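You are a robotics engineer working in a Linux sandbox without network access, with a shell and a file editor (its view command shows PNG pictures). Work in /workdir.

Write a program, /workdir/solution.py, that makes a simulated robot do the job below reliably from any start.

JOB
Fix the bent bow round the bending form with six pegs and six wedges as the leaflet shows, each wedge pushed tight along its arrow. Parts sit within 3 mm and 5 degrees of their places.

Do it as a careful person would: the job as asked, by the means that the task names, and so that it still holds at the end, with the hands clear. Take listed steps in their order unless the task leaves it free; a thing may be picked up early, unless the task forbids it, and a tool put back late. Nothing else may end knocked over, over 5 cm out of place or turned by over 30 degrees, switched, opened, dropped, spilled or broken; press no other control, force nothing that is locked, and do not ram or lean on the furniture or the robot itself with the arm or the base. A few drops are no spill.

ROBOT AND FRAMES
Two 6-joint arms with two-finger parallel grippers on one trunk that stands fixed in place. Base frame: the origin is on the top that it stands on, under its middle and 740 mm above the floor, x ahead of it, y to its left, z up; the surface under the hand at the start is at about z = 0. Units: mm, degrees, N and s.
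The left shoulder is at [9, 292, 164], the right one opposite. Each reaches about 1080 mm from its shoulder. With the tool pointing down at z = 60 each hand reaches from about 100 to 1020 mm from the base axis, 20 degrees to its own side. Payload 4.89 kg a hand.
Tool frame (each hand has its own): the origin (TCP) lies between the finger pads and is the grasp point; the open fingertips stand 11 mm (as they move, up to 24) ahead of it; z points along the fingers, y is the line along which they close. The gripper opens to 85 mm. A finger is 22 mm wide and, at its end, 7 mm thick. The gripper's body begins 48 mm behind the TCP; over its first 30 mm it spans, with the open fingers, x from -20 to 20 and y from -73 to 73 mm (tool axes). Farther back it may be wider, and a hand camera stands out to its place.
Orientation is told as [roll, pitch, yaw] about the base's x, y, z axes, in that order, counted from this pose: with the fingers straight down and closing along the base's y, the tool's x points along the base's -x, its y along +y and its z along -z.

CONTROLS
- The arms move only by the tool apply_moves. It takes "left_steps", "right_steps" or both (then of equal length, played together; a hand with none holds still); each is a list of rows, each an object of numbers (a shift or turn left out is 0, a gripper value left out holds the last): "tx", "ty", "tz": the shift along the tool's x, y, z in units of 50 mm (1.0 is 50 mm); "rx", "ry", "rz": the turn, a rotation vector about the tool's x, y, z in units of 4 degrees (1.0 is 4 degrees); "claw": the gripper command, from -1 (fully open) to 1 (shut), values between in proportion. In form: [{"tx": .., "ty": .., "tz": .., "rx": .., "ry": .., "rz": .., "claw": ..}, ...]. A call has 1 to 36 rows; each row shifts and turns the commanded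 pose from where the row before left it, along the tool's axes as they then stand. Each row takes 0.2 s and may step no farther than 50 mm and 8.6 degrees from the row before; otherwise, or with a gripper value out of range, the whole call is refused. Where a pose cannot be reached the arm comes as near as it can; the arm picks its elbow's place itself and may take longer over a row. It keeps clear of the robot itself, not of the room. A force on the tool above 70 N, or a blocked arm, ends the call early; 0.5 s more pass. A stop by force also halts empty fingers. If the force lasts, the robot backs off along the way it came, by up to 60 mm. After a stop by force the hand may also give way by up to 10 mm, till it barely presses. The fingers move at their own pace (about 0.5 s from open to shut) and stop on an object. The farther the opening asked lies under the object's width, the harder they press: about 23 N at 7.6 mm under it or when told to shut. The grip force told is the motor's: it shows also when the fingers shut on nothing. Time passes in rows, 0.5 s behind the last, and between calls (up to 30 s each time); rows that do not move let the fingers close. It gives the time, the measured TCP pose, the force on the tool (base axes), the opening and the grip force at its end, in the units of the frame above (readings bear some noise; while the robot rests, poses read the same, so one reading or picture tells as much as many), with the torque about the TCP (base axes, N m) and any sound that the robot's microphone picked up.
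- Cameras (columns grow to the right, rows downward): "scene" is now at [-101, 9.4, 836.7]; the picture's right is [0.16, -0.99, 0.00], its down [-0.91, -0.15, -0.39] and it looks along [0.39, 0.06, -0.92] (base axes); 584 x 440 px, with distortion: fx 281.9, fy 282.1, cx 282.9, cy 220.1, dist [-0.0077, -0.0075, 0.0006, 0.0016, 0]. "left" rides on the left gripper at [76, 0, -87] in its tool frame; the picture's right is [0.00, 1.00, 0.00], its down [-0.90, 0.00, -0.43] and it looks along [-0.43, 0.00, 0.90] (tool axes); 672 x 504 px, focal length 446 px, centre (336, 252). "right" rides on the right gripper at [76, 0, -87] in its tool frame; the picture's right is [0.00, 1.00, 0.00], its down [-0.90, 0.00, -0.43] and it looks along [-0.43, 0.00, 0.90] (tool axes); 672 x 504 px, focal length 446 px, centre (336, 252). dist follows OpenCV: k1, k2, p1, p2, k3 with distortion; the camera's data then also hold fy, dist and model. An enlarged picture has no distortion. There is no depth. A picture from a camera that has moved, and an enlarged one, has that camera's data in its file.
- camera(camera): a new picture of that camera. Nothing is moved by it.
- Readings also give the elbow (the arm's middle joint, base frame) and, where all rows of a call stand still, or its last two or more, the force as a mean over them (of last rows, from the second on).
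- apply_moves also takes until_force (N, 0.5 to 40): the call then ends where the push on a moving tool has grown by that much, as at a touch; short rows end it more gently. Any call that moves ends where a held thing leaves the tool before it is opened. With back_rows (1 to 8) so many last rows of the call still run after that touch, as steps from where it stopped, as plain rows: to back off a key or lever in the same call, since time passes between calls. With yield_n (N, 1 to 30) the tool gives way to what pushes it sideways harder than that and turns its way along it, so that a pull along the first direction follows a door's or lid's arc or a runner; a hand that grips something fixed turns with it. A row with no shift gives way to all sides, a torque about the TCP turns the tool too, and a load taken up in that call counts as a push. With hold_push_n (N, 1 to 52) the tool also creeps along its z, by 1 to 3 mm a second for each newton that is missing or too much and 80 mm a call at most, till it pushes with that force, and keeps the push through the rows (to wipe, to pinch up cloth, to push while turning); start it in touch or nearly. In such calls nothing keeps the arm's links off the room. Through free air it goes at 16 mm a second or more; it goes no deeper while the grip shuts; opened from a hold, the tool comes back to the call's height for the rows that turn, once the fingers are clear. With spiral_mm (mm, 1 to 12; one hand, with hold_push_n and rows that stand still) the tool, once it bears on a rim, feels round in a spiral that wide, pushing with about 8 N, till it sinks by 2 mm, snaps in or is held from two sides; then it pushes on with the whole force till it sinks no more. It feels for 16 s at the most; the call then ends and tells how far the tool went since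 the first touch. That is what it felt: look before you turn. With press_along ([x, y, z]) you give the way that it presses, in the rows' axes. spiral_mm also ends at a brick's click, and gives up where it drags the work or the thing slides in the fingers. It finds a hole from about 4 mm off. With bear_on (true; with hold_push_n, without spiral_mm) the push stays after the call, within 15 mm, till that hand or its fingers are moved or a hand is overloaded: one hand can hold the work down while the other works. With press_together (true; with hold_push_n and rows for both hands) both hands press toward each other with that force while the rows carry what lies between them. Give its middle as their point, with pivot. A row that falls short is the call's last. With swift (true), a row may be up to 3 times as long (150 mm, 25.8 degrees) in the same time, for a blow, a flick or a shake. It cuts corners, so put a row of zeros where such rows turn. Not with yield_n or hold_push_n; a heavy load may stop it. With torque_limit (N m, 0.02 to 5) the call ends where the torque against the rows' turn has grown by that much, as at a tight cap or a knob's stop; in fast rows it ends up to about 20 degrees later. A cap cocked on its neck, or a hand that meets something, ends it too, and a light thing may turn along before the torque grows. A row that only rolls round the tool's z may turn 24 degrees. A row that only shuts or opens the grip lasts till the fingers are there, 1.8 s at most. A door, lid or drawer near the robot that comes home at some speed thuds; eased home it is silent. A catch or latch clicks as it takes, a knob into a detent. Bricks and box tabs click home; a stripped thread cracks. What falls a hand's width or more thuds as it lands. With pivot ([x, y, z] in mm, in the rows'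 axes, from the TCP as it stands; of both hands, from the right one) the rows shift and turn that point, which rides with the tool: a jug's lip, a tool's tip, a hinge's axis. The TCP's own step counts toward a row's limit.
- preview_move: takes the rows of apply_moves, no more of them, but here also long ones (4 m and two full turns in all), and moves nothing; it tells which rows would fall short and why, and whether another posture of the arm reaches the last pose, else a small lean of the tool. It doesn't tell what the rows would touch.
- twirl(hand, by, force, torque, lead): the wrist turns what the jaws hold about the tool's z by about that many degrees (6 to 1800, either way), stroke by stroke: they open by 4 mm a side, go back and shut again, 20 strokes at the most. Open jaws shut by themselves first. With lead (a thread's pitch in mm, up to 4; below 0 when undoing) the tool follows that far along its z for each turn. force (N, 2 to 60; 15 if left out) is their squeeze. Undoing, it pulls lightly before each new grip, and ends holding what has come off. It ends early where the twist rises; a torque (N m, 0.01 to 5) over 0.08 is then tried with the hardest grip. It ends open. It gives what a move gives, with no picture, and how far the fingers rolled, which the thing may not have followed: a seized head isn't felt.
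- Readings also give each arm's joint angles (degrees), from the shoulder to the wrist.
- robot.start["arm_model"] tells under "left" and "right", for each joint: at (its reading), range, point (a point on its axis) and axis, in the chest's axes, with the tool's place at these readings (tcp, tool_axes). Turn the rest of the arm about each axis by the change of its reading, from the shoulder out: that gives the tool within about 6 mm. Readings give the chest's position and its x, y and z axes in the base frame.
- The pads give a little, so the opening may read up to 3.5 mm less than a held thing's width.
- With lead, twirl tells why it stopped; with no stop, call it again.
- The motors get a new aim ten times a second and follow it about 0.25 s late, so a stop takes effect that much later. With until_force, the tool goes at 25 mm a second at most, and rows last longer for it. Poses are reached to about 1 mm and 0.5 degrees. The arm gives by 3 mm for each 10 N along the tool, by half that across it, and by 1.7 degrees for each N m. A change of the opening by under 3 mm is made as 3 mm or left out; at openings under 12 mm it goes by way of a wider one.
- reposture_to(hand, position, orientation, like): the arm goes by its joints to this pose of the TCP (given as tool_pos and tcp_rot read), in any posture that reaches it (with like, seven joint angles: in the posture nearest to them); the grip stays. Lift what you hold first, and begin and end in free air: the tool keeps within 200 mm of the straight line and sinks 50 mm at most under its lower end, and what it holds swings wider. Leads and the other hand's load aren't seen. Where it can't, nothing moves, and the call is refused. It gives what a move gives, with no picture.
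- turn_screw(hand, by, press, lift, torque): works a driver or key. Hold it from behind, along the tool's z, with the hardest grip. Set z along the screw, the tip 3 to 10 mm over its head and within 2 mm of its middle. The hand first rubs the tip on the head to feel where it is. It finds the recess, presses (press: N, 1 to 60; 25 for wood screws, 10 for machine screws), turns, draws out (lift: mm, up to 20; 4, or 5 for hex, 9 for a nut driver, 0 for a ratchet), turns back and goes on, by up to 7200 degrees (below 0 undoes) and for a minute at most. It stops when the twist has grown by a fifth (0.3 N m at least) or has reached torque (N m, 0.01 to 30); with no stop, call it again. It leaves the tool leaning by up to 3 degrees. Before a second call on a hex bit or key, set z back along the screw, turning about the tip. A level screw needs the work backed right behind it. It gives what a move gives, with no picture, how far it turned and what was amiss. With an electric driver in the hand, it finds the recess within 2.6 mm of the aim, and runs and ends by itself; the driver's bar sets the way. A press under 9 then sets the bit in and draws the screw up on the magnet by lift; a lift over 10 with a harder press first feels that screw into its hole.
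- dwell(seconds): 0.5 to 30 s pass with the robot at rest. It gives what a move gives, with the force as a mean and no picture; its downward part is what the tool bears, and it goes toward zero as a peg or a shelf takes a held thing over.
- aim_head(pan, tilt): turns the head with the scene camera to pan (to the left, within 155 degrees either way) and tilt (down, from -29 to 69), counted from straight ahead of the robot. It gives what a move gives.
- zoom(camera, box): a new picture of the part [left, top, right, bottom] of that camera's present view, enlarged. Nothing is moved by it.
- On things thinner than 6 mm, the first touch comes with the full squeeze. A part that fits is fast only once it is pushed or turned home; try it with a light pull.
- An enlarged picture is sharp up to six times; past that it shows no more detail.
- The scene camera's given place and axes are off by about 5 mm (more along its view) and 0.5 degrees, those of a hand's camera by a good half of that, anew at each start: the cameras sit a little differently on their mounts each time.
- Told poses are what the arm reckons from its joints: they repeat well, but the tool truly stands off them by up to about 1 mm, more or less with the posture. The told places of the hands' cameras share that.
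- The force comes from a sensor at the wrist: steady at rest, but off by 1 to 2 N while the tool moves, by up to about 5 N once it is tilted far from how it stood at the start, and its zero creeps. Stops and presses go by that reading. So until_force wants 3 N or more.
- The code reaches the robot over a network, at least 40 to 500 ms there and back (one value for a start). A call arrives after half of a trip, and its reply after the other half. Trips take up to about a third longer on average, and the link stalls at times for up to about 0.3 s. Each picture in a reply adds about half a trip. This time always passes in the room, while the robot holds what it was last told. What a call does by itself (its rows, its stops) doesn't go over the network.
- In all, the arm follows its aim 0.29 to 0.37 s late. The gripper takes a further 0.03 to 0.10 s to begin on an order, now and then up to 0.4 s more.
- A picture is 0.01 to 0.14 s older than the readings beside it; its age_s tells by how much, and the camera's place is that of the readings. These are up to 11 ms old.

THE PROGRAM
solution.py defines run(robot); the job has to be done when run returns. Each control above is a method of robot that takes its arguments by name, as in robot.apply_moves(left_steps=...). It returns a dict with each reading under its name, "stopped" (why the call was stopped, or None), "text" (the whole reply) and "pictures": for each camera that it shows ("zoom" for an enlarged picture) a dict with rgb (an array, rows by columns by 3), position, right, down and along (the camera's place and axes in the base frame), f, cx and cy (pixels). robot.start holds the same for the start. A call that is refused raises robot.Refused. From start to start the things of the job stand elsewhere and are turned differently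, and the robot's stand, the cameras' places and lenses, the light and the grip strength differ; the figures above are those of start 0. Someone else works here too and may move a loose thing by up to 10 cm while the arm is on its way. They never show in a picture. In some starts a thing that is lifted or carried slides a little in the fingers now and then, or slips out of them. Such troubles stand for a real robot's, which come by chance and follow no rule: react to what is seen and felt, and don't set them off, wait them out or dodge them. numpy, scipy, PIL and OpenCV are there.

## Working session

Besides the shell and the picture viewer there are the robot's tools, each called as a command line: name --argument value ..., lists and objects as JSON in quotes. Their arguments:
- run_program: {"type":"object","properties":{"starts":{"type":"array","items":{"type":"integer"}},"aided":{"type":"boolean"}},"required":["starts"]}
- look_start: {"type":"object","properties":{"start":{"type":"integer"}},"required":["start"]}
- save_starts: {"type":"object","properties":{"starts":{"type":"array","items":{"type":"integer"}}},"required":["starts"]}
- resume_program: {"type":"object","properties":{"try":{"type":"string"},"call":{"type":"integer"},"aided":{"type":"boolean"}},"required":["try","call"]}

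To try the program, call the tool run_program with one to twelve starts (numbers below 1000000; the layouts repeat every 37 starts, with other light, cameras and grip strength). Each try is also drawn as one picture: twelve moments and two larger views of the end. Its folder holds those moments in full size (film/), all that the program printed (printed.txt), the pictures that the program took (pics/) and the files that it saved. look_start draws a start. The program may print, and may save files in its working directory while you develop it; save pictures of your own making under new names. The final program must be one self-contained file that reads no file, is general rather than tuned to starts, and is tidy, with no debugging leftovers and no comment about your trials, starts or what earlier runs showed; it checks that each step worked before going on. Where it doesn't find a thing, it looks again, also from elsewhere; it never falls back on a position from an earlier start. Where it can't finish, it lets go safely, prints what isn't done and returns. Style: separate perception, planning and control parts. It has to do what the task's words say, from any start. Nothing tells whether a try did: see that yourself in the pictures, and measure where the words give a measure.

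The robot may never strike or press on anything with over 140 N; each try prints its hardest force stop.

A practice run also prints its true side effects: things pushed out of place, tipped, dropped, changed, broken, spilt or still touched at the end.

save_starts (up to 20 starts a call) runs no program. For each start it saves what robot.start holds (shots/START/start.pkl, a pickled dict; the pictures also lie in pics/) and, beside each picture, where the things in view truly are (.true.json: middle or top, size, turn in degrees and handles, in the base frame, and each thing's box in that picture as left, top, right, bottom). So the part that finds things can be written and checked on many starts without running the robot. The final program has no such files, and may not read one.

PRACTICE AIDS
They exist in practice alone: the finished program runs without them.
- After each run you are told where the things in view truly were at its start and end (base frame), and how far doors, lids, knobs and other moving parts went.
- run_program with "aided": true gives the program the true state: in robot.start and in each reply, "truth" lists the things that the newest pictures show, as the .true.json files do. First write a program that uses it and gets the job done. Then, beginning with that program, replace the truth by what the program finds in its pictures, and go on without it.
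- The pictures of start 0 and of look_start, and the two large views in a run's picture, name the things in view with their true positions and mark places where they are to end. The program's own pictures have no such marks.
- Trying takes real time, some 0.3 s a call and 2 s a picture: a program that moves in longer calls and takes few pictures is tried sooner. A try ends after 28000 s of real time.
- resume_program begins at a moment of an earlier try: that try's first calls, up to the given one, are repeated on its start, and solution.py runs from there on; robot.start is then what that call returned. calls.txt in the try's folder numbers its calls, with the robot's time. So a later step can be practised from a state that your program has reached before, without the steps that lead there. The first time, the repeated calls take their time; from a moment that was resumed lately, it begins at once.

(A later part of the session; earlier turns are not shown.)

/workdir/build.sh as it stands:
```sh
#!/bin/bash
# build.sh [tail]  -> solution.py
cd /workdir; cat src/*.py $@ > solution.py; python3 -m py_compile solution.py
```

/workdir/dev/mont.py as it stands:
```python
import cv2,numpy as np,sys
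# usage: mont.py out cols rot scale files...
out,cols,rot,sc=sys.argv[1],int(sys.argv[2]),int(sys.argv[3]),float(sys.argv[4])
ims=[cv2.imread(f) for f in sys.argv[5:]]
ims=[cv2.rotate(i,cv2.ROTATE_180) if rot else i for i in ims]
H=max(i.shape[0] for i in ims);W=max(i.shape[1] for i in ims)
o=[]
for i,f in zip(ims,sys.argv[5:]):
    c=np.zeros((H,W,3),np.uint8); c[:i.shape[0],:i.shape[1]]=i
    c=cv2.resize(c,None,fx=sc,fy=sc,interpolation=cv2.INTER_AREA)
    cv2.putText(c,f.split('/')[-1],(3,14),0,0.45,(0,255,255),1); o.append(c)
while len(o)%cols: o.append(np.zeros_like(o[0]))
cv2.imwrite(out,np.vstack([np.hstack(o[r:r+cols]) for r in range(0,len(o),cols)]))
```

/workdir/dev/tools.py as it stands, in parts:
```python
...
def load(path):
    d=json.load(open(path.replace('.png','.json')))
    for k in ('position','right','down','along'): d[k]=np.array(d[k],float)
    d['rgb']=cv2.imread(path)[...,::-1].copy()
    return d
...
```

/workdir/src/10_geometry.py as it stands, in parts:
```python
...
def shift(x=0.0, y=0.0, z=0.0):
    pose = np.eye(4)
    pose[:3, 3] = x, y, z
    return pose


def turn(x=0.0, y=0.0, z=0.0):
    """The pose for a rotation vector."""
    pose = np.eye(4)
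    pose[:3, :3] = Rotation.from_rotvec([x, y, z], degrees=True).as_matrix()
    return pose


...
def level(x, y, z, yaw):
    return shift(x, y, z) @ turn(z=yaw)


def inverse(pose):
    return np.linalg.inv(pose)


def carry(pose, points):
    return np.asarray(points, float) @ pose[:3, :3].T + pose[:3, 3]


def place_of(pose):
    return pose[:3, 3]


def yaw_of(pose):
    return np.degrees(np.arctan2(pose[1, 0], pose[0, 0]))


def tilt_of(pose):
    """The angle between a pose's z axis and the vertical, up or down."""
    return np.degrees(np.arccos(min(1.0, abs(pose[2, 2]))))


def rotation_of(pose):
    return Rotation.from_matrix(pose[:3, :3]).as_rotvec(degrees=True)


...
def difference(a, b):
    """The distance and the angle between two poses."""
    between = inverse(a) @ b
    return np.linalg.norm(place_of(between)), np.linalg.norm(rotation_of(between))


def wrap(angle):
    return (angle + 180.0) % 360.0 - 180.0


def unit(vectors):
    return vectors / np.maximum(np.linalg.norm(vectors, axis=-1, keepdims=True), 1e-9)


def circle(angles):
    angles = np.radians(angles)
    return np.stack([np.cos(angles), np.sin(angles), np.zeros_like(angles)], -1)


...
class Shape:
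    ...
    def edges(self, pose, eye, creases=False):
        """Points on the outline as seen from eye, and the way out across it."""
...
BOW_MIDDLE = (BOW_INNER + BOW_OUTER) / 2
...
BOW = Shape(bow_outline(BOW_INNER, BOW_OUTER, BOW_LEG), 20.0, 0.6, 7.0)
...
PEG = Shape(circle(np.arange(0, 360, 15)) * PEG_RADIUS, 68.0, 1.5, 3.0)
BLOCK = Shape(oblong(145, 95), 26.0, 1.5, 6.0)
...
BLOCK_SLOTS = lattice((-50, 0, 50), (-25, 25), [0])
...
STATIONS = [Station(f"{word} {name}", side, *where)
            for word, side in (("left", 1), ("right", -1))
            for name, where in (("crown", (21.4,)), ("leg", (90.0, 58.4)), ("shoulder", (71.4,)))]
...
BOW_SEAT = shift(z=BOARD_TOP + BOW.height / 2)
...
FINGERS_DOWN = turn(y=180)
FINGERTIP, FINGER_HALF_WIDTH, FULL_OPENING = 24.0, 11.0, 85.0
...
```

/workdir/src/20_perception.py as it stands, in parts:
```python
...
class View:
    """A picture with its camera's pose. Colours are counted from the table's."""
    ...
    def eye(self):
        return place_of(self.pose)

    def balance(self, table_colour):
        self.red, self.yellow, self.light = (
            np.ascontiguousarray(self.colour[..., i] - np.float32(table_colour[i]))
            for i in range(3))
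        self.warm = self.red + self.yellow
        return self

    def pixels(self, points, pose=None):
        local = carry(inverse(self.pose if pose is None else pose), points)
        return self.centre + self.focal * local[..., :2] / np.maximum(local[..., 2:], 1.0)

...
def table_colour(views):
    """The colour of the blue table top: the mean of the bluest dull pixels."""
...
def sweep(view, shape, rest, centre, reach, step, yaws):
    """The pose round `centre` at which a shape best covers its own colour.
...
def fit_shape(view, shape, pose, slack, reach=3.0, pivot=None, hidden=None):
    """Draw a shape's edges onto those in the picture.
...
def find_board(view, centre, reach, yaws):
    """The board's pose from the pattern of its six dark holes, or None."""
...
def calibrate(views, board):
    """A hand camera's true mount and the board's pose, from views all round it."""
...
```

```bash
cd /workdir && cat > dev/exp_base.py <<'E'

# ---------------- experiment helpers
import pickle
np.set_printoptions(suppress=True,precision=2,linewidth=200)
LOG=open('log.txt','w')
def log(*a): print(*a,file=LOG,flush=True)
def say(p): return f"({p[0,3]:.1f},{p[1,3]:.1f},{p[2,3]:.1f}) yaw {yaw_of(p):.1f} tilt {tilt_of(p):.1f}"
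def down(x,y,z,yaw): return level(x,y,z,yaw)@FINGERS_DOWN
class H:
    def __init__(s,rig,name,sign):
        s.rig,s.name,s.sign=rig,name,sign; s.mount=np.eye(4); s.base=np.array([60,420.*sign]); s.tc=None
    def get(s,k): return s.rig.reading[f'{s.name}_{k}']
    @property
    def pose(s):
        T=np.eye(4); T[:3,:3]=Rotation.from_euler('xyz',s.get('tcp_rot'),degrees=True).as_matrix(); return shift(*s.get('tool_pos'))@T@FINGERS_DOWN
    def rows(s,track):
        P=[s.pose]+list(track); out=[]
        for a,b in zip(P,P[1:]):
            d=inverse(a)@b; out.append(dict(zip(('tx','ty','tz','rx','ry','rz'),map(float,np.r_[place_of(d)/50,rotation_of(d)/4]))))
        return out
    def send(s,rows,tag='',**o):
        for i in range(0,len(rows),36):
            r=s.rig.reading=s.rig.robot.apply_moves(**{s.name+'_steps':rows[i:i+36]},**o)
            if r['stopped']: break
        extra={k:v for k,v in r.items() if not k.startswith(('left','right','chest','head','text','pictures','truth','t','stopped'))}
        log(' ',s.name,tag,say(s.pose@FINGERS_DOWN),'F',s.get('ft_force'),'T',s.get('ft_torque'),'w',s.get('gripper_width'),s.get('gripper_force'),'t',r['t'],'STOP' if r['stopped'] else '',r['stopped'] or '',extra or '')
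        s.rig.texts.append(r['text'])
        return r['stopped']
    def split(s,p):
        z=p[:3,2]; ax=np.cross([0,0,-1.],z); ang=np.degrees(np.arctan2(np.linalg.norm(ax),-z[2])); lean=unit(ax)*ang
        yaw=yaw_of(inverse(turn(*lean))@p@FINGERS_DOWN); w=carry(p,(0,0,-242))[:2]-s.base
        th=np.degrees(np.arctan2(w[1],w[0])+s.sign*np.arcsin(min(1,134/np.linalg.norm(w))))
        return np.r_[p[:3,3],lean,th+wrap(yaw-th)]
    def line(s,a,b,pace=45,ang=8):
        A,B=s.split(a),s.split(b)
        n=int(max(1,np.ceil(np.linalg.norm(B[:3]-A[:3])/pace),np.ceil((np.linalg.norm(B[3:6]-A[3:6])+abs(B[6]-A[6]))/ang)))
        return [shift(*v[:3])@turn(*v[3:6])@turn(z=v[6])@FINGERS_DOWN for v in np.linspace(A,B,n+1)[1:]]
    def go(s,*goals,pace=45,ang=8,width=None,tag='',still=1,**o):
        tr=[];a=s.pose
        for g in goals: tr+=s.line(a,g,pace,ang); a=g
        rows=s.rows(tr)+[{'tx':0.0}]*still
        if width is not None: rows[0]=dict(rows[0],claw=1-2*width/85)
        return s.send(rows,tag,**o)
    def trim(s,g):
        d,a=difference(s.pose,g)
        if d>0.25 or a>0.15: s.go(g,tag='trim')
    def grip(s,width,n=1): return s.send([{'claw':1-2*width/85}]*n,f'grip {width}')
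    def look(s,tag=''):
        r=s.rig.robot.camera(camera=s.name); pic=r['pictures'][s.name]
        v=View(pic,s.mount,s.pose,s.get('gripper_width')); v.rgb=pic['rgb']
        if s.tc is not None: v.balance(s.tc)
        s.rig.truth=r.get('truth',[]); s.rig.n+=1; v.n=s.rig.n; v.tag=tag
        return v
class Rig:
    def __init__(s,robot):
        s.robot,s.reading=robot,robot.start; s.L,s.R=H(s,'left',1),H(s,'right',-1); s.texts=[]; s.n=0
    def things(s,name): return [t for t in s.truth if name in t['name']]
def snap(view,*fits):
    im=view.rgb.copy()
    for shape,pose in fits:
        p,_=shape.edges(pose,view.eye)
        for u,v in view.pixels(p):
            if abs(u)<5000 and abs(v)<5000: cv2.circle(im,(int(round(u*8)),int(round(v*8))),5,(0,255,0),-1,cv2.LINE_AA,3)
    cv2.imwrite(f'v{view.n:03d}_{view.tag}.png',im[...,::-1])
def calib(h,board):
    views=[]
    for yaw,z,dx,dy in((0,200,0,0),(-50,170,0,0),(-50,260,-40,50),(0,270,-30,0),(50,260,-40,-50),(50,170,0,0)):
        u=circle(np.array(float(yaw)))
        c=carry(board,(10+dx,dy,0))-u*(0.15*z+25)
        h.go(down(c[0],c[1],z,yaw),width=0,tag='cal'); views.append(h.look('cal'))
    h.mount,h.board=calibrate(views,board); h.tc=table_colour(views)
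    log('CAL',h.name,place_of(h.mount),rotation_of(h.mount),say(h.board),h.tc)
def save(rig): pickle.dump({h.name:(h.mount,h.board,h.tc) for h in(rig.L,rig.R)},open('cal.pkl','wb'))
def restore(rig,path):
    for n,v in pickle.load(open(path,'rb')).items():
        h=rig.L if n=='left' else rig.R; h.mount,h.board,h.tc=v
E
cat > dev/exp1.py <<'E'
def run(robot):
    try: job(robot)
    except Exception:
        import traceback; print(traceback.format_exc())
def job(robot):
    rig=Rig(robot); L,R=rig.L,rig.R
    v=View(robot.start['pictures']['scene'],np.eye(4))
    board=find_board(v,(350,0),250,np.arange(-20,21,2))
    bow=[t for t in robot.start['truth'] if 'bow' in t['name']][0]
    p=L.pose; L.go(shift(z=340-p[2,3])@p,down(300,100,340,0))
    calib(L,board)
    L.go(down(350,420,260,0),width=85)
    calib(R,L.board)
    save(rig)
    R.go(down(300,-300,260,0))
    h=bow['yaw']+90; c=np.array(bow['centre'])-9.5*circle(np.array(h))
    L.go(down(c[0]-50,c[1],230,0),width=0); v=L.look('bow')
    p,s=sweep(v,BOW,shift(z=10),c,30,5,h+np.arange(-12,13,4)); f=fit_shape(v,BOW,p,(8,8,0,0,0,5),5); snap(v,(BOW,f.pose)); log('bow',say(f.pose),f[1:],bow)
    grasp=shift(BOW_MIDDLE,0,-10+3+FINGERTIP)@turn(z=-90)@FINGERS_DOWN
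    g=f.pose@grasp
    L.go(shift(z=70)@g,width=34); L.trim(shift(z=70)@g); v=L.look('hover'); snap(v,(BOW,f.pose))
    L.go(g,pace=15,until_force=10); L.grip(0,2); v=L.look('held'); snap(v,(BOW,f.pose))
    held=inverse(L.pose)@f.pose
    L.go(shift(z=20)@L.pose,pace=7,still=3); v=L.look('lifted'); snap(v,(BOW,L.pose@held))
    seat=L.board@shift(26)@BOW_SEAT
    hover=shift(z=45)@seat
    L.go(shift(z=90)@g,shift(z=60)@hover@inverse(held),hover@inverse(held),pace=30,still=3); L.trim(hover@inverse(held))
    c=carry(R.board,(-75,0,230)); R.go(down(*c,0),width=0); v=R.look('inhand')
    exp=R.board@inverse(L.board)@L.pose@held
    f=fit_shape(v,BOW,exp,(3,3,3,3,5,3),5,pivot=exp@shift(BOW_MIDDLE)); snap(v,(BOW,f.pose))
    d=inverse(exp@shift(BOW_MIDDLE))@f.pose@shift(BOW_MIDDLE); log('inhand',place_of(d),rotation_of(d),f[1:],rig.things('bow'),say(f.pose))
    held=inverse(L.pose)@L.board@inverse(R.board)@f.pose
    L.go(shift(z=30)@seat@inverse(held),pace=10,still=2); L.trim(shift(z=30)@seat@inverse(held)); v=R.look('low')
    exp=R.board@inverse(L.board)@L.pose@held
    f=fit_shape(v,BOW,exp,(3,3,3,3,5,3),3,pivot=exp@shift(BOW_MIDDLE)); snap(v,(BOW,f.pose)); log('low',say(inverse(R.board)@f.pose),f[1:])
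    L.go(shift(z=-4)@seat@inverse(held),pace=3,until_force=8)
    log('want',say(seat@inverse(held)@FINGERS_DOWN))
    v=R.look('set'); snap(v); log(rig.things('bow'))
    L.grip(24,2); L.go(shift(z=45)@L.pose,pace=15); v=R.look('released')
    f=fit_shape(v,BOW,R.board@shift(26)@BOW_SEAT,(3,3,0,0,0,2),3); snap(v,(BOW,f.pose)); log('released',say(inverse(R.board)@f.pose),f[1:],rig.things('bow'))
    pusher=lambda x,z: L.board@shift(x,0,z+FINGERTIP)@turn(z=-90)@FINGERS_DOWN
    L.go(pusher(114.2+26+7+5,80),width=0); L.go(pusher(114.2+26+7+5,44),pace=10,until_force=6)
    L.go(pusher(114.2+7-6,44),pace=3,until_force=15); log('pushed',say(inverse(L.board)@L.pose))
    L.go(pusher(135,44),pusher(135,120)); v=R.look('home')
    f=fit_shape(v,BOW,R.board@BOW_SEAT,(3,3,0,0,0,2),3); snap(v,(BOW,f.pose)); log('home',say(inverse(R.board)@f.pose),f[1:],rig.things('bow'))
    L.go(down(380,480,260,0))
    open('texts.txt','w').write('\n=====\n'.join(rig.texts))
E
./build.sh dev/exp_base.py dev/exp1.py
```

```text
(no output)
```

run_program --starts '[25]' --aided true

```text
start 25: the program ran to its end; ended at 82 s after 55 calls; force stops 0; side effects: none; picture: runs/008_start25/film.png
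truly, at the start (base frame, mm): bent oak bow middle [469.0, 449.0, 10.0], turned 41.0 degrees; walnut peg middle [490.0, -246.0, 40.0], turned -82.0 degrees; cherry wedge middle [386.0, -223.0, 11.0], turned 88.0 degrees; walnut peg middle [497.0, -296.0, 40.0], turned -82.0 degrees; cherry wedge middle [374.0, -409.0, 11.0], turned -2.0 degrees; walnut peg middle [505.0, -345.0, 40.0], turned -82.0 degrees; cherry wedge middle [181.0, -105.0, 11.0], turned 120.0 degrees; walnut peg middle [540.0, -239.0, 40.0], turned -82.0 degrees; cherry wedge middle [262.0, -185.0, 11.0], turned 175.0 degrees; walnut peg middle [547.0, -288.0, 40.0], turned -82.0 degrees; cherry wedge middle [347.0, -334.0, 11.0], turned 10.0 degrees; walnut peg middle [554.0, -338.0, 40.0], turned -82.0 degrees; cherry wedge middle [175.0, -212.0, 11.0], turned 41.0 degrees; leaflet middle [619.0, 55.0, 133.0], turned -89.0 degrees; peg block middle [522.0, -292.0, 13.0], turned -82.0 degrees
truly, at the end (base frame, mm): bent oak bow middle [362.0, 45.0, 40.0], turned -90.0 degrees; walnut peg middle [490.0, -246.0, 40.0], turned -82.0 degrees; cherry wedge middle [386.0, -223.0, 11.0], turned 88.0 degrees; walnut peg middle [497.0, -296.0, 40.0], turned -82.0 degrees; cherry wedge middle [374.0, -409.0, 11.0], turned -2.0 degrees; walnut peg middle [505.0, -345.0, 40.0], turned -82.0 degrees; cherry wedge middle [181.0, -105.0, 11.0], turned 120.0 degrees; walnut peg middle [540.0, -239.0, 40.0], turned -82.0 degrees; cherry wedge middle [262.0, -185.0, 11.0], turned 175.0 degrees; walnut peg middle [547.0, -288.0, 40.0], turned -82.0 degrees; cherry wedge middle [347.0, -334.0, 11.0], turned 10.0 degrees; walnut peg middle [554.0, -338.0, 40.0], turned -82.0 degrees; cherry wedge middle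 [175.0, -212.0, 11.0], turned 41.0 degrees; leaflet middle [622.0, 7.0, 133.0], turned -88.0 degrees
```

```bash
cd /workdir/runs/008_start25 && cat log.txt | cut -c1-330 | grep -v ' cal ' ; cat printed.txt; ls; python3 ../../dev/mont.py ../../dev/a.png 3 0 0.9 v0{13,14,15,16,17,18,19,20,21}*.png
```

```text
  left  (299.9,100.4,339.4) yaw 0.0 tilt 0.2 F [0.3, 0.3, 0.4] T [-0.05, 0.03, 0.02] w 85.2 0.1 t 2.8   
CAL left [-1.4   1.37  1.04] [-0.14  0.07 -0.1 ] (353.5,44.7,0.0) yaw -0.1 tilt 0.0 [-0.1  -0.11  4.3 ]
  left  (349.5,419.6,260.4) yaw 0.2 tilt 0.2 F [0.2, -0.3, 0.4] T [0.06, -0.02, 0.04] w 85.2 0.0 t 20.1   
CAL right [ 0.97  0.36 -4.09] [-0.15  0.07 -0.35] (353.2,45.3,0.0) yaw 0.0 tilt 0.0 [-0.12 -0.11  4.4 ]
  right  (299.8,-299.7,259.8) yaw 0.1 tilt 0.2 F [0.0, 0.0, 0.3] T [-0.02, 0.02, 0.01] w 0.0 16.2 t 38.4   
  left  (425.8,440.9,230.3) yaw -0.3 tilt 0.2 F [-1.0, -0.1, 0.7] T [0.0, -0.16, 0.04] w 0.0 17.5 t 39.8   
bow (477.2,443.4,10.0) yaw 130.5 tilt 0.0 (np.float32(0.98105526), np.float64(0.8109756097560976)) {'name': 'bent oak bow', 'centre': [469.0, 449.0, 10.0], 'size': [228.0, 209.0, 20.0], 'yaw': 41.0, 'tilt': 0, 'foot_top_z': [0.0, 20.0]}
  left  (406.9,525.2,97.4) yaw 40.2 tilt 0.4 F [0.0, -0.1, 0.5] T [0.02, -0.01, 0.06] w 34.0 0.1 t 42.2   
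  left trim (407.7,525.2,97.5) yaw 40.8 tilt 0.3 F [-0.5, -0.1, 0.0] T [0.01, -0.1, 0.05] w 34.0 0.0 t 43.4   
  left  (407.6,525.8,26.5) yaw 40.5 tilt 0.1 F [-0.8, 0.0, 0.6] T [0.0, -0.11, 0.04] w 34.0 0.0 t 47.3   
  left grip 0 (407.6,525.8,26.6) yaw 40.4 tilt 0.1 F [-1.2, -0.6, 1.0] T [0.07, -0.16, 0.0] w 14.8 20.5 t 48.7   
  left  (407.3,525.5,46.3) yaw 40.5 tilt 0.3 F [-0.9, 0.0, -1.5] T [0.07, -0.07, 0.01] w 14.8 20.6 t 50.8   
  left  (487.5,43.4,103.0) yaw -90.2 tilt 0.3 F [-0.2, 0.3, -0.9] T [-0.02, -0.16, 0.04] w 14.8 20.8 t 56.8   
  left trim (487.4,44.2,101.6) yaw -90.2 tilt 0.2 F [-0.6, 0.2, -0.4] T [0.0, -0.2, 0.05] w 14.8 21.0 t 58.0   
  right  (278.7,45.2,230.4) yaw 0.1 tilt 0.1 F [0.2, -0.4, 0.1] T [0.07, 0.04, 0.01] w 0.0 17.0 t 60.5   
inhand [1.55 2.03 0.19] [ 0.19 -0.46  1.09] (np.float32(0.9143013), np.float64(0.4382716049382716)) [{'name': 'bent oak bow', 'centre': [389.0, 45.0, 84.0], 'size': [228.0, 209.0, 20.0], 'yaw': -89.0, 'tilt': 1, 'foot_top_z': [72.0, 95.0]}] (380.8,45.7,84.2) yaw 1.1 tilt 0.6
  left  (485.8,42.2,86.5) yaw -91.3 tilt 0.6 F [-0.3, 0.1, -0.9] T [-0.03, -0.17, -0.01] w 14.8 20.7 t 62.3   
  left trim (486.4,41.3,85.9) yaw -91.3 tilt 0.4 F [-0.2, 0.3, -0.1] T [-0.05, -0.16, 0.01] w 14.8 21.2 t 63.5   
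low (26.1,-0.7,69.6) yaw -0.1 tilt 0.2 (np.float32(0.9607564), np.float64(0.4876543209876543))
  left  (485.6,42.3,56.7) yaw -91.2 tilt 0.4 F [-0.1, -0.1, 1.0] T [-0.03, -0.17, 0.01] w 14.8 20.5 t 66.9 STOP stopped in row 13 (left hand): the force on the tool changed by as much as was asked; the commanded pose now lies on the row's line, as far along as the tool got 
want (485.9,42.0,56.4) yaw -91.3 tilt 0.4
[{'name': 'bent oak bow', 'centre': [387.0, 45.0, 40.0], 'size': [228.0, 209.0, 20.0], 'yaw': -90.0, 'tilt': 0, 'foot_top_z': [30.0, 50.0]}]
  left grip 24 (485.6,42.3,56.6) yaw -91.2 tilt 0.4 F [-0.7, -0.1, 1.0] T [0.01, -0.12, 0.03] w 24.5 0.1 t 68.4   
  left  (485.3,42.5,101.5) yaw -91.2 tilt 0.4 F [-0.2, 0.0, -0.1] T [0.0, -0.03, 0.02] w 24.5 0.0 t 70.0   
released (25.7,0.2,40.0) yaw 0.1 tilt 0.0 (np.float32(0.5504209), np.float64(0.5802469135802469)) [{'name': 'bent oak bow', 'centre': [387.0, 45.0, 40.0], 'size': [228.0, 209.0, 20.0], 'yaw': -90.0, 'tilt': 0, 'foot_top_z': [30.0, 50.0]}]
  left  (506.2,44.3,103.5) yaw -90.2 tilt 0.2 F [-0.7, 0.2, 0.3] T [-0.04, -0.11, 0.03] w 0.0 16.9 t 71.3   
  left  (505.4,44.1,68.9) yaw -90.2 tilt 0.1 F [-0.8, 0.0, 0.8] T [0.01, -0.14, 0.04] w 0.0 17.4 t 73.8   
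  left  (472.2,44.7,68.4) yaw -90.1 tilt 0.6 F [12.2, -0.4, 1.5] T [-0.06, -0.21, 0.02] w 0.0 16.8 t 77.3   
pushed (118.7,0.3,68.4) yaw 90.0 tilt 0.6
  left  (485.9,43.4,142.6) yaw -90.2 tilt 0.9 F [-0.4, -0.1, 0.3] T [-0.01, -0.08, 0.0] w 0.0 17.4 t 78.9   
home (0.3,0.2,40.0) yaw 0.1 tilt 0.0 (np.float32(0.5380177), np.float64(0.6604938271604939)) [{'name': 'bent oak bow', 'centre': [362.0, 45.0, 40.0], 'size': [228.0, 209.0, 20.0], 'yaw': -90.0, 'tilt': 0, 'foot_top_z': [30.0, 50.0]}]
  left  (377.8,479.8,259.0) yaw 0.4 tilt 0.3 F [-0.6, 0.2, 0.5] T [-0.03, -0.11, 0.02] w 0.0 16.8 t 82.4   
cal.pkl
calls.txt
film
film.png
log.txt
pics
printed.txt
solution.py
texts.txt
v013_bow.png
v014_hover.png
v015_held.png
v016_lifted.png
v017_inhand.png
v018_low.png
v019_set.png
v020_released.png
v021_home.png
```

View /workdir/dev/a.png

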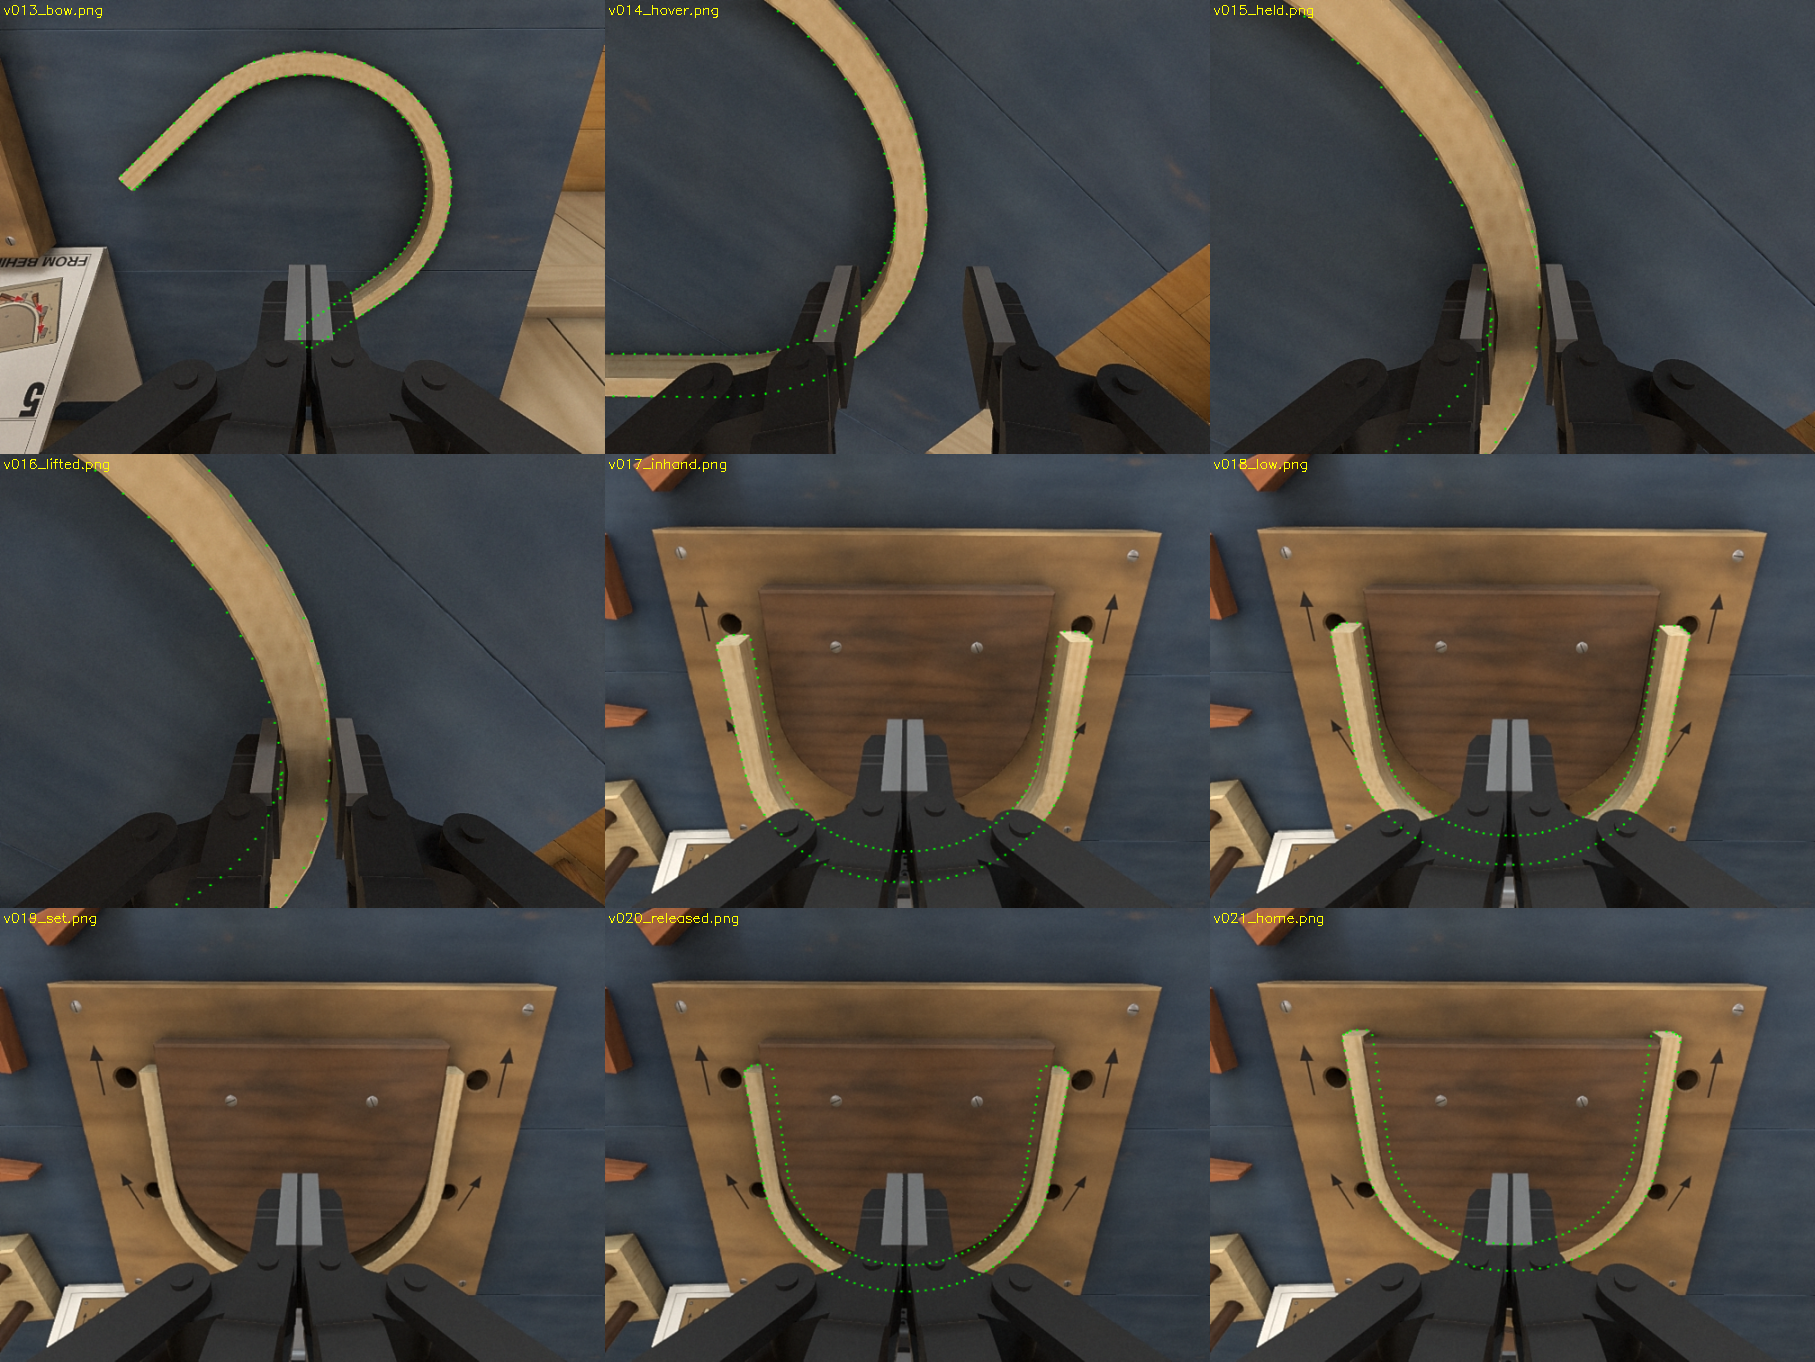

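View /workdir/runs/008_start25/film.png

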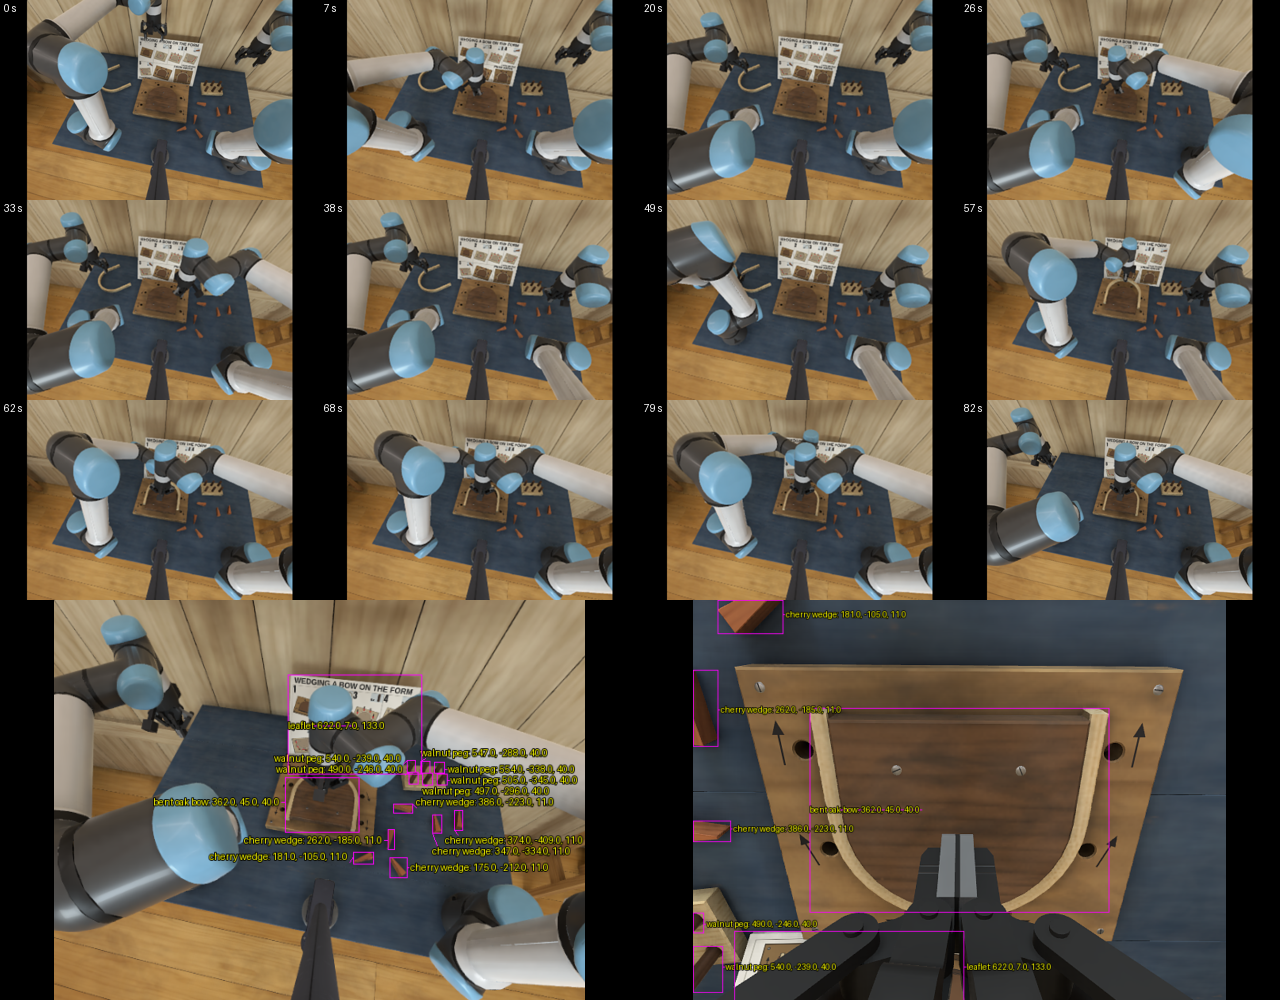

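```bash
cd /workdir && python3 - <<'E'
import re
s=open('dev/exp_base.py').read()
# track the commanded pose
s=s.replace("s.tc=None\n","s.tc=None; s.aim=s.pose\n",1)
s=s.replace("P=[s.pose]+list(track); out=[]","P=[s.aim]+list(track); out=[]; s.aim=P[-1]; s.track=P")
s=s.replace("        extra={","""        if r['stopped']:
            pts=np.array([place_of(a)+(place_of(b)-place_of(a))*t for a,b in zip(s.track,s.track[1:]) for t in np.linspace(0,1,41)])
            k=np.linalg.norm(pts-place_of(s.pose),axis=1).argmin(); a,b=s.track[k//41],s.track[k//41+1]
            s.aim=a@turn(*rotation_of(inverse(a)@b)*(k%41)/40); s.aim[:3,3]=pts[k]
        extra={""")
s=s.replace("say(s.pose@FINGERS_DOWN),'F'","say(s.pose@FINGERS_DOWN),'err',place_of(s.pose)-place_of(s.aim),rotation_of(s.pose@inverse(s.aim)),'F'")
s=s.replace("tr=[];a=s.pose","tr=[];a=s.aim")
s=s.replace("if d>0.25 or a>0.15: s.go(g,tag='trim')","if d>0.3 or a>0.2: s.go(g@inverse(s.pose)@s.aim,tag='trim')")
s=s.replace("""        extra={k:v for k,v in r.items() if not k.startswith(('left','right','chest','head','text','pictures','truth','t','stopped'))}""","""        extra={k:v for k,v in r.items() if k not in('t','text','truth','stopped','pictures','taken') and not k.startswith(('left','right','chest','head'))}""")
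s=s.replace("r['stopped'] or ''","(r['stopped'] or '')[:75]")
open('dev/exp_base.py','w').write(s)
E
cat > dev/exp2.py <<'E'
def run(robot):
    try: job(robot)
    except Exception:
        import traceback; print(traceback.format_exc())
def job(robot):
    rig=Rig(robot); L,R=rig.L,rig.R
    restore(rig,'/workdir/runs/008_start25/cal.pkl')
    for g,pace in((down(420,-280,180,0),45),(down(420,-280,120,0),45),(down(350,-100,120,30),45),(down(350,-100,100,30),10),(down(351,-100,100,30),10),(down(350,-100,100,30),10),(down(450,-290,190,0),20)):
        R.go(g,pace=pace,still=0,tag='move',width=30)
        for i in range(3): R.send([{'tx':0.}],'wait')
    v=R.look('block')
    p,s=sweep(v,BLOCK,shift(z=13),(522,-292),30,4,np.arange(0,180,4)); f=fit_shape(v,BLOCK,p,(8,8,0,0,0,5),4); snap(v,(BLOCK,f.pose)); log('block',say(f.pose),f[1:],rig.things('block'))
    block=f.pose
    slots=sorted(carry(block,BLOCK_SLOTS).tolist(),key=lambda p:p[0])
    for slot,st in zip(slots,STATIONS):
        peg=shift(slot[0],slot[1],40)
        yaw=wrap(yaw_of(block)*2+180)/2
        g=down(slot[0],slot[1],74-18+FINGERTIP,yaw)
        R.go(shift(z=60)@g,width=30); v=R.look('hover')
        f=fit_shape(v,PEG,peg,(1.5,1.5,0,0,0,0),2,hidden=lambda P:P[:,2]<27); snap(v,(PEG,f.pose)); log('peg',say(f.pose),f[1:],place_of(f.pose)-place_of(peg))
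        g=down(*f.pose[:2,3],74-18+FINGERTIP,yaw)
        R.go(g,pace=15,until_force=8); R.grip(0,2); held=inverse(R.pose)@f.pose
        R.go(shift(z=30)@g,pace=10); R.go(shift(z=85)@g,pace=25)
        hole=R.board@st.peg
        y2=wrap(2*yaw_of(R.board@st.frame)+180)/2
        t=down(*hole[:2,3],74-18+FINGERTIP,y2)
        R.go(shift(z=85)@t,shift(z=36)@t,pace=35); v=R.look('inhand')
        exp=R.pose@held; f=fit_shape(v,PEG,exp,(2,0.5,2,0.5,3,0),2,pivot=R.pose@shift(z=15)); snap(v,(PEG,f.pose))
        foot=carry(f.pose,(0,0,-34)); log('inhand foot',foot,'exp',carry(exp,(0,0,-34)),'hole',place_of(hole),f[1:],tilt_of(f.pose))
        t=shift(*(place_of(hole)-foot)[:2])@shift(z=-36)@R.aim
        R.go(shift(z=28)@t,pace=5)
        R.go(shift(z=-8)@t,pace=3,until_force=12,tag='insert'); v=R.look('in'); snap(v); log([p for p in rig.things('peg') if np.hypot(*(np.array(p['centre'][:2])-hole[:2,3]))<10])
        R.go(shift(z=-8)@R.aim,pace=1,until_force=12,tag='more'); v=R.look('in2'); log([p for p in rig.things('peg') if np.hypot(*(np.array(p['centre'][:2])-hole[:2,3]))<10])
        R.grip(30,2); R.go(shift(z=30)@t,pace=15); R.grip(0,2); R.go(shift(z=22)@t); R.go(shift(z=0)@t,pace=2,until_force=28,tag='press')
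        R.go(shift(z=80)@t); v=R.look('done'); snap(v,(PEG,hole)); log([p for p in rig.things('peg') if np.hypot(*(np.array(p['centre'][:2])-hole[:2,3]))<10])
    open('texts.txt','w').write('\n=====\n'.join(rig.texts))
E
./build.sh dev/exp_base.py dev/exp2.py; tail -3 runs/008_start25/calls.txt
```

```text
53 78.9 s apply_moves
54 79.0 s camera
55 82.4 s apply_moves
```

resume_program --try "008_start25" --call 55 --aided true

```text
start 25: the program ran to its end; ended at 299 s after 149 calls; force stops 0; side effects: none; picture: runs/009_start25/film.png
truly, at the start (base frame, mm): bent oak bow middle [469.0, 449.0, 10.0], turned 41.0 degrees; walnut peg middle [490.0, -246.0, 40.0], turned -82.0 degrees; cherry wedge middle [386.0, -223.0, 11.0], turned 88.0 degrees; walnut peg middle [497.0, -296.0, 40.0], turned -82.0 degrees; cherry wedge middle [374.0, -409.0, 11.0], turned -2.0 degrees; walnut peg middle [505.0, -345.0, 40.0], turned -82.0 degrees; cherry wedge middle [181.0, -105.0, 11.0], turned 120.0 degrees; walnut peg middle [540.0, -239.0, 40.0], turned -82.0 degrees; cherry wedge middle [262.0, -185.0, 11.0], turned 175.0 degrees; walnut peg middle [547.0, -288.0, 40.0], turned -82.0 degrees; cherry wedge middle [347.0, -334.0, 11.0], turned 10.0 degrees; walnut peg middle [554.0, -338.0, 40.0], turned -82.0 degrees; cherry wedge middle [175.0, -212.0, 11.0], turned 41.0 degrees; leaflet middle [619.0, 55.0, 133.0], turned -89.0 degrees; peg block middle [522.0, -292.0, 13.0], turned -82.0 degrees
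truly, at the end (base frame, mm): bent oak bow middle [362.0, 45.0, 40.0], turned -90.0 degrees; walnut peg middle [476.0, 93.0, 39.0], turned -68.0 degrees; cherry wedge middle [386.0, -223.0, 11.0], turned 88.0 degrees; walnut peg middle [294.0, 178.0, 39.0], turned -180.0 degrees; cherry wedge middle [374.0, -409.0, 11.0], turned -2.0 degrees; walnut peg middle [394.0, 171.0, 39.0], turned -19.0 degrees; cherry wedge middle [181.0, -105.0, 11.0], turned 120.0 degrees; walnut peg middle [476.0, -4.0, 39.0], turned -116.0 degrees; cherry wedge middle [262.0, -185.0, 11.0], turned 175.0 degrees; walnut peg middle [294.0, -88.0, 39.0], turned -176.0 degrees; cherry wedge middle [347.0, -334.0, 11.0], turned 10.0 degrees; walnut peg middle [394.0, -81.0, 39.0], turned -162.0 degrees; cherry wedge middle [175.0, -212.0, 11.0], turned 41.0 degrees; leaflet middle [622.0, 7.0, 133.0], turned -88.0 degrees; peg block middle [522.0, -292.0, 13.0], turned -82.0 degrees
```

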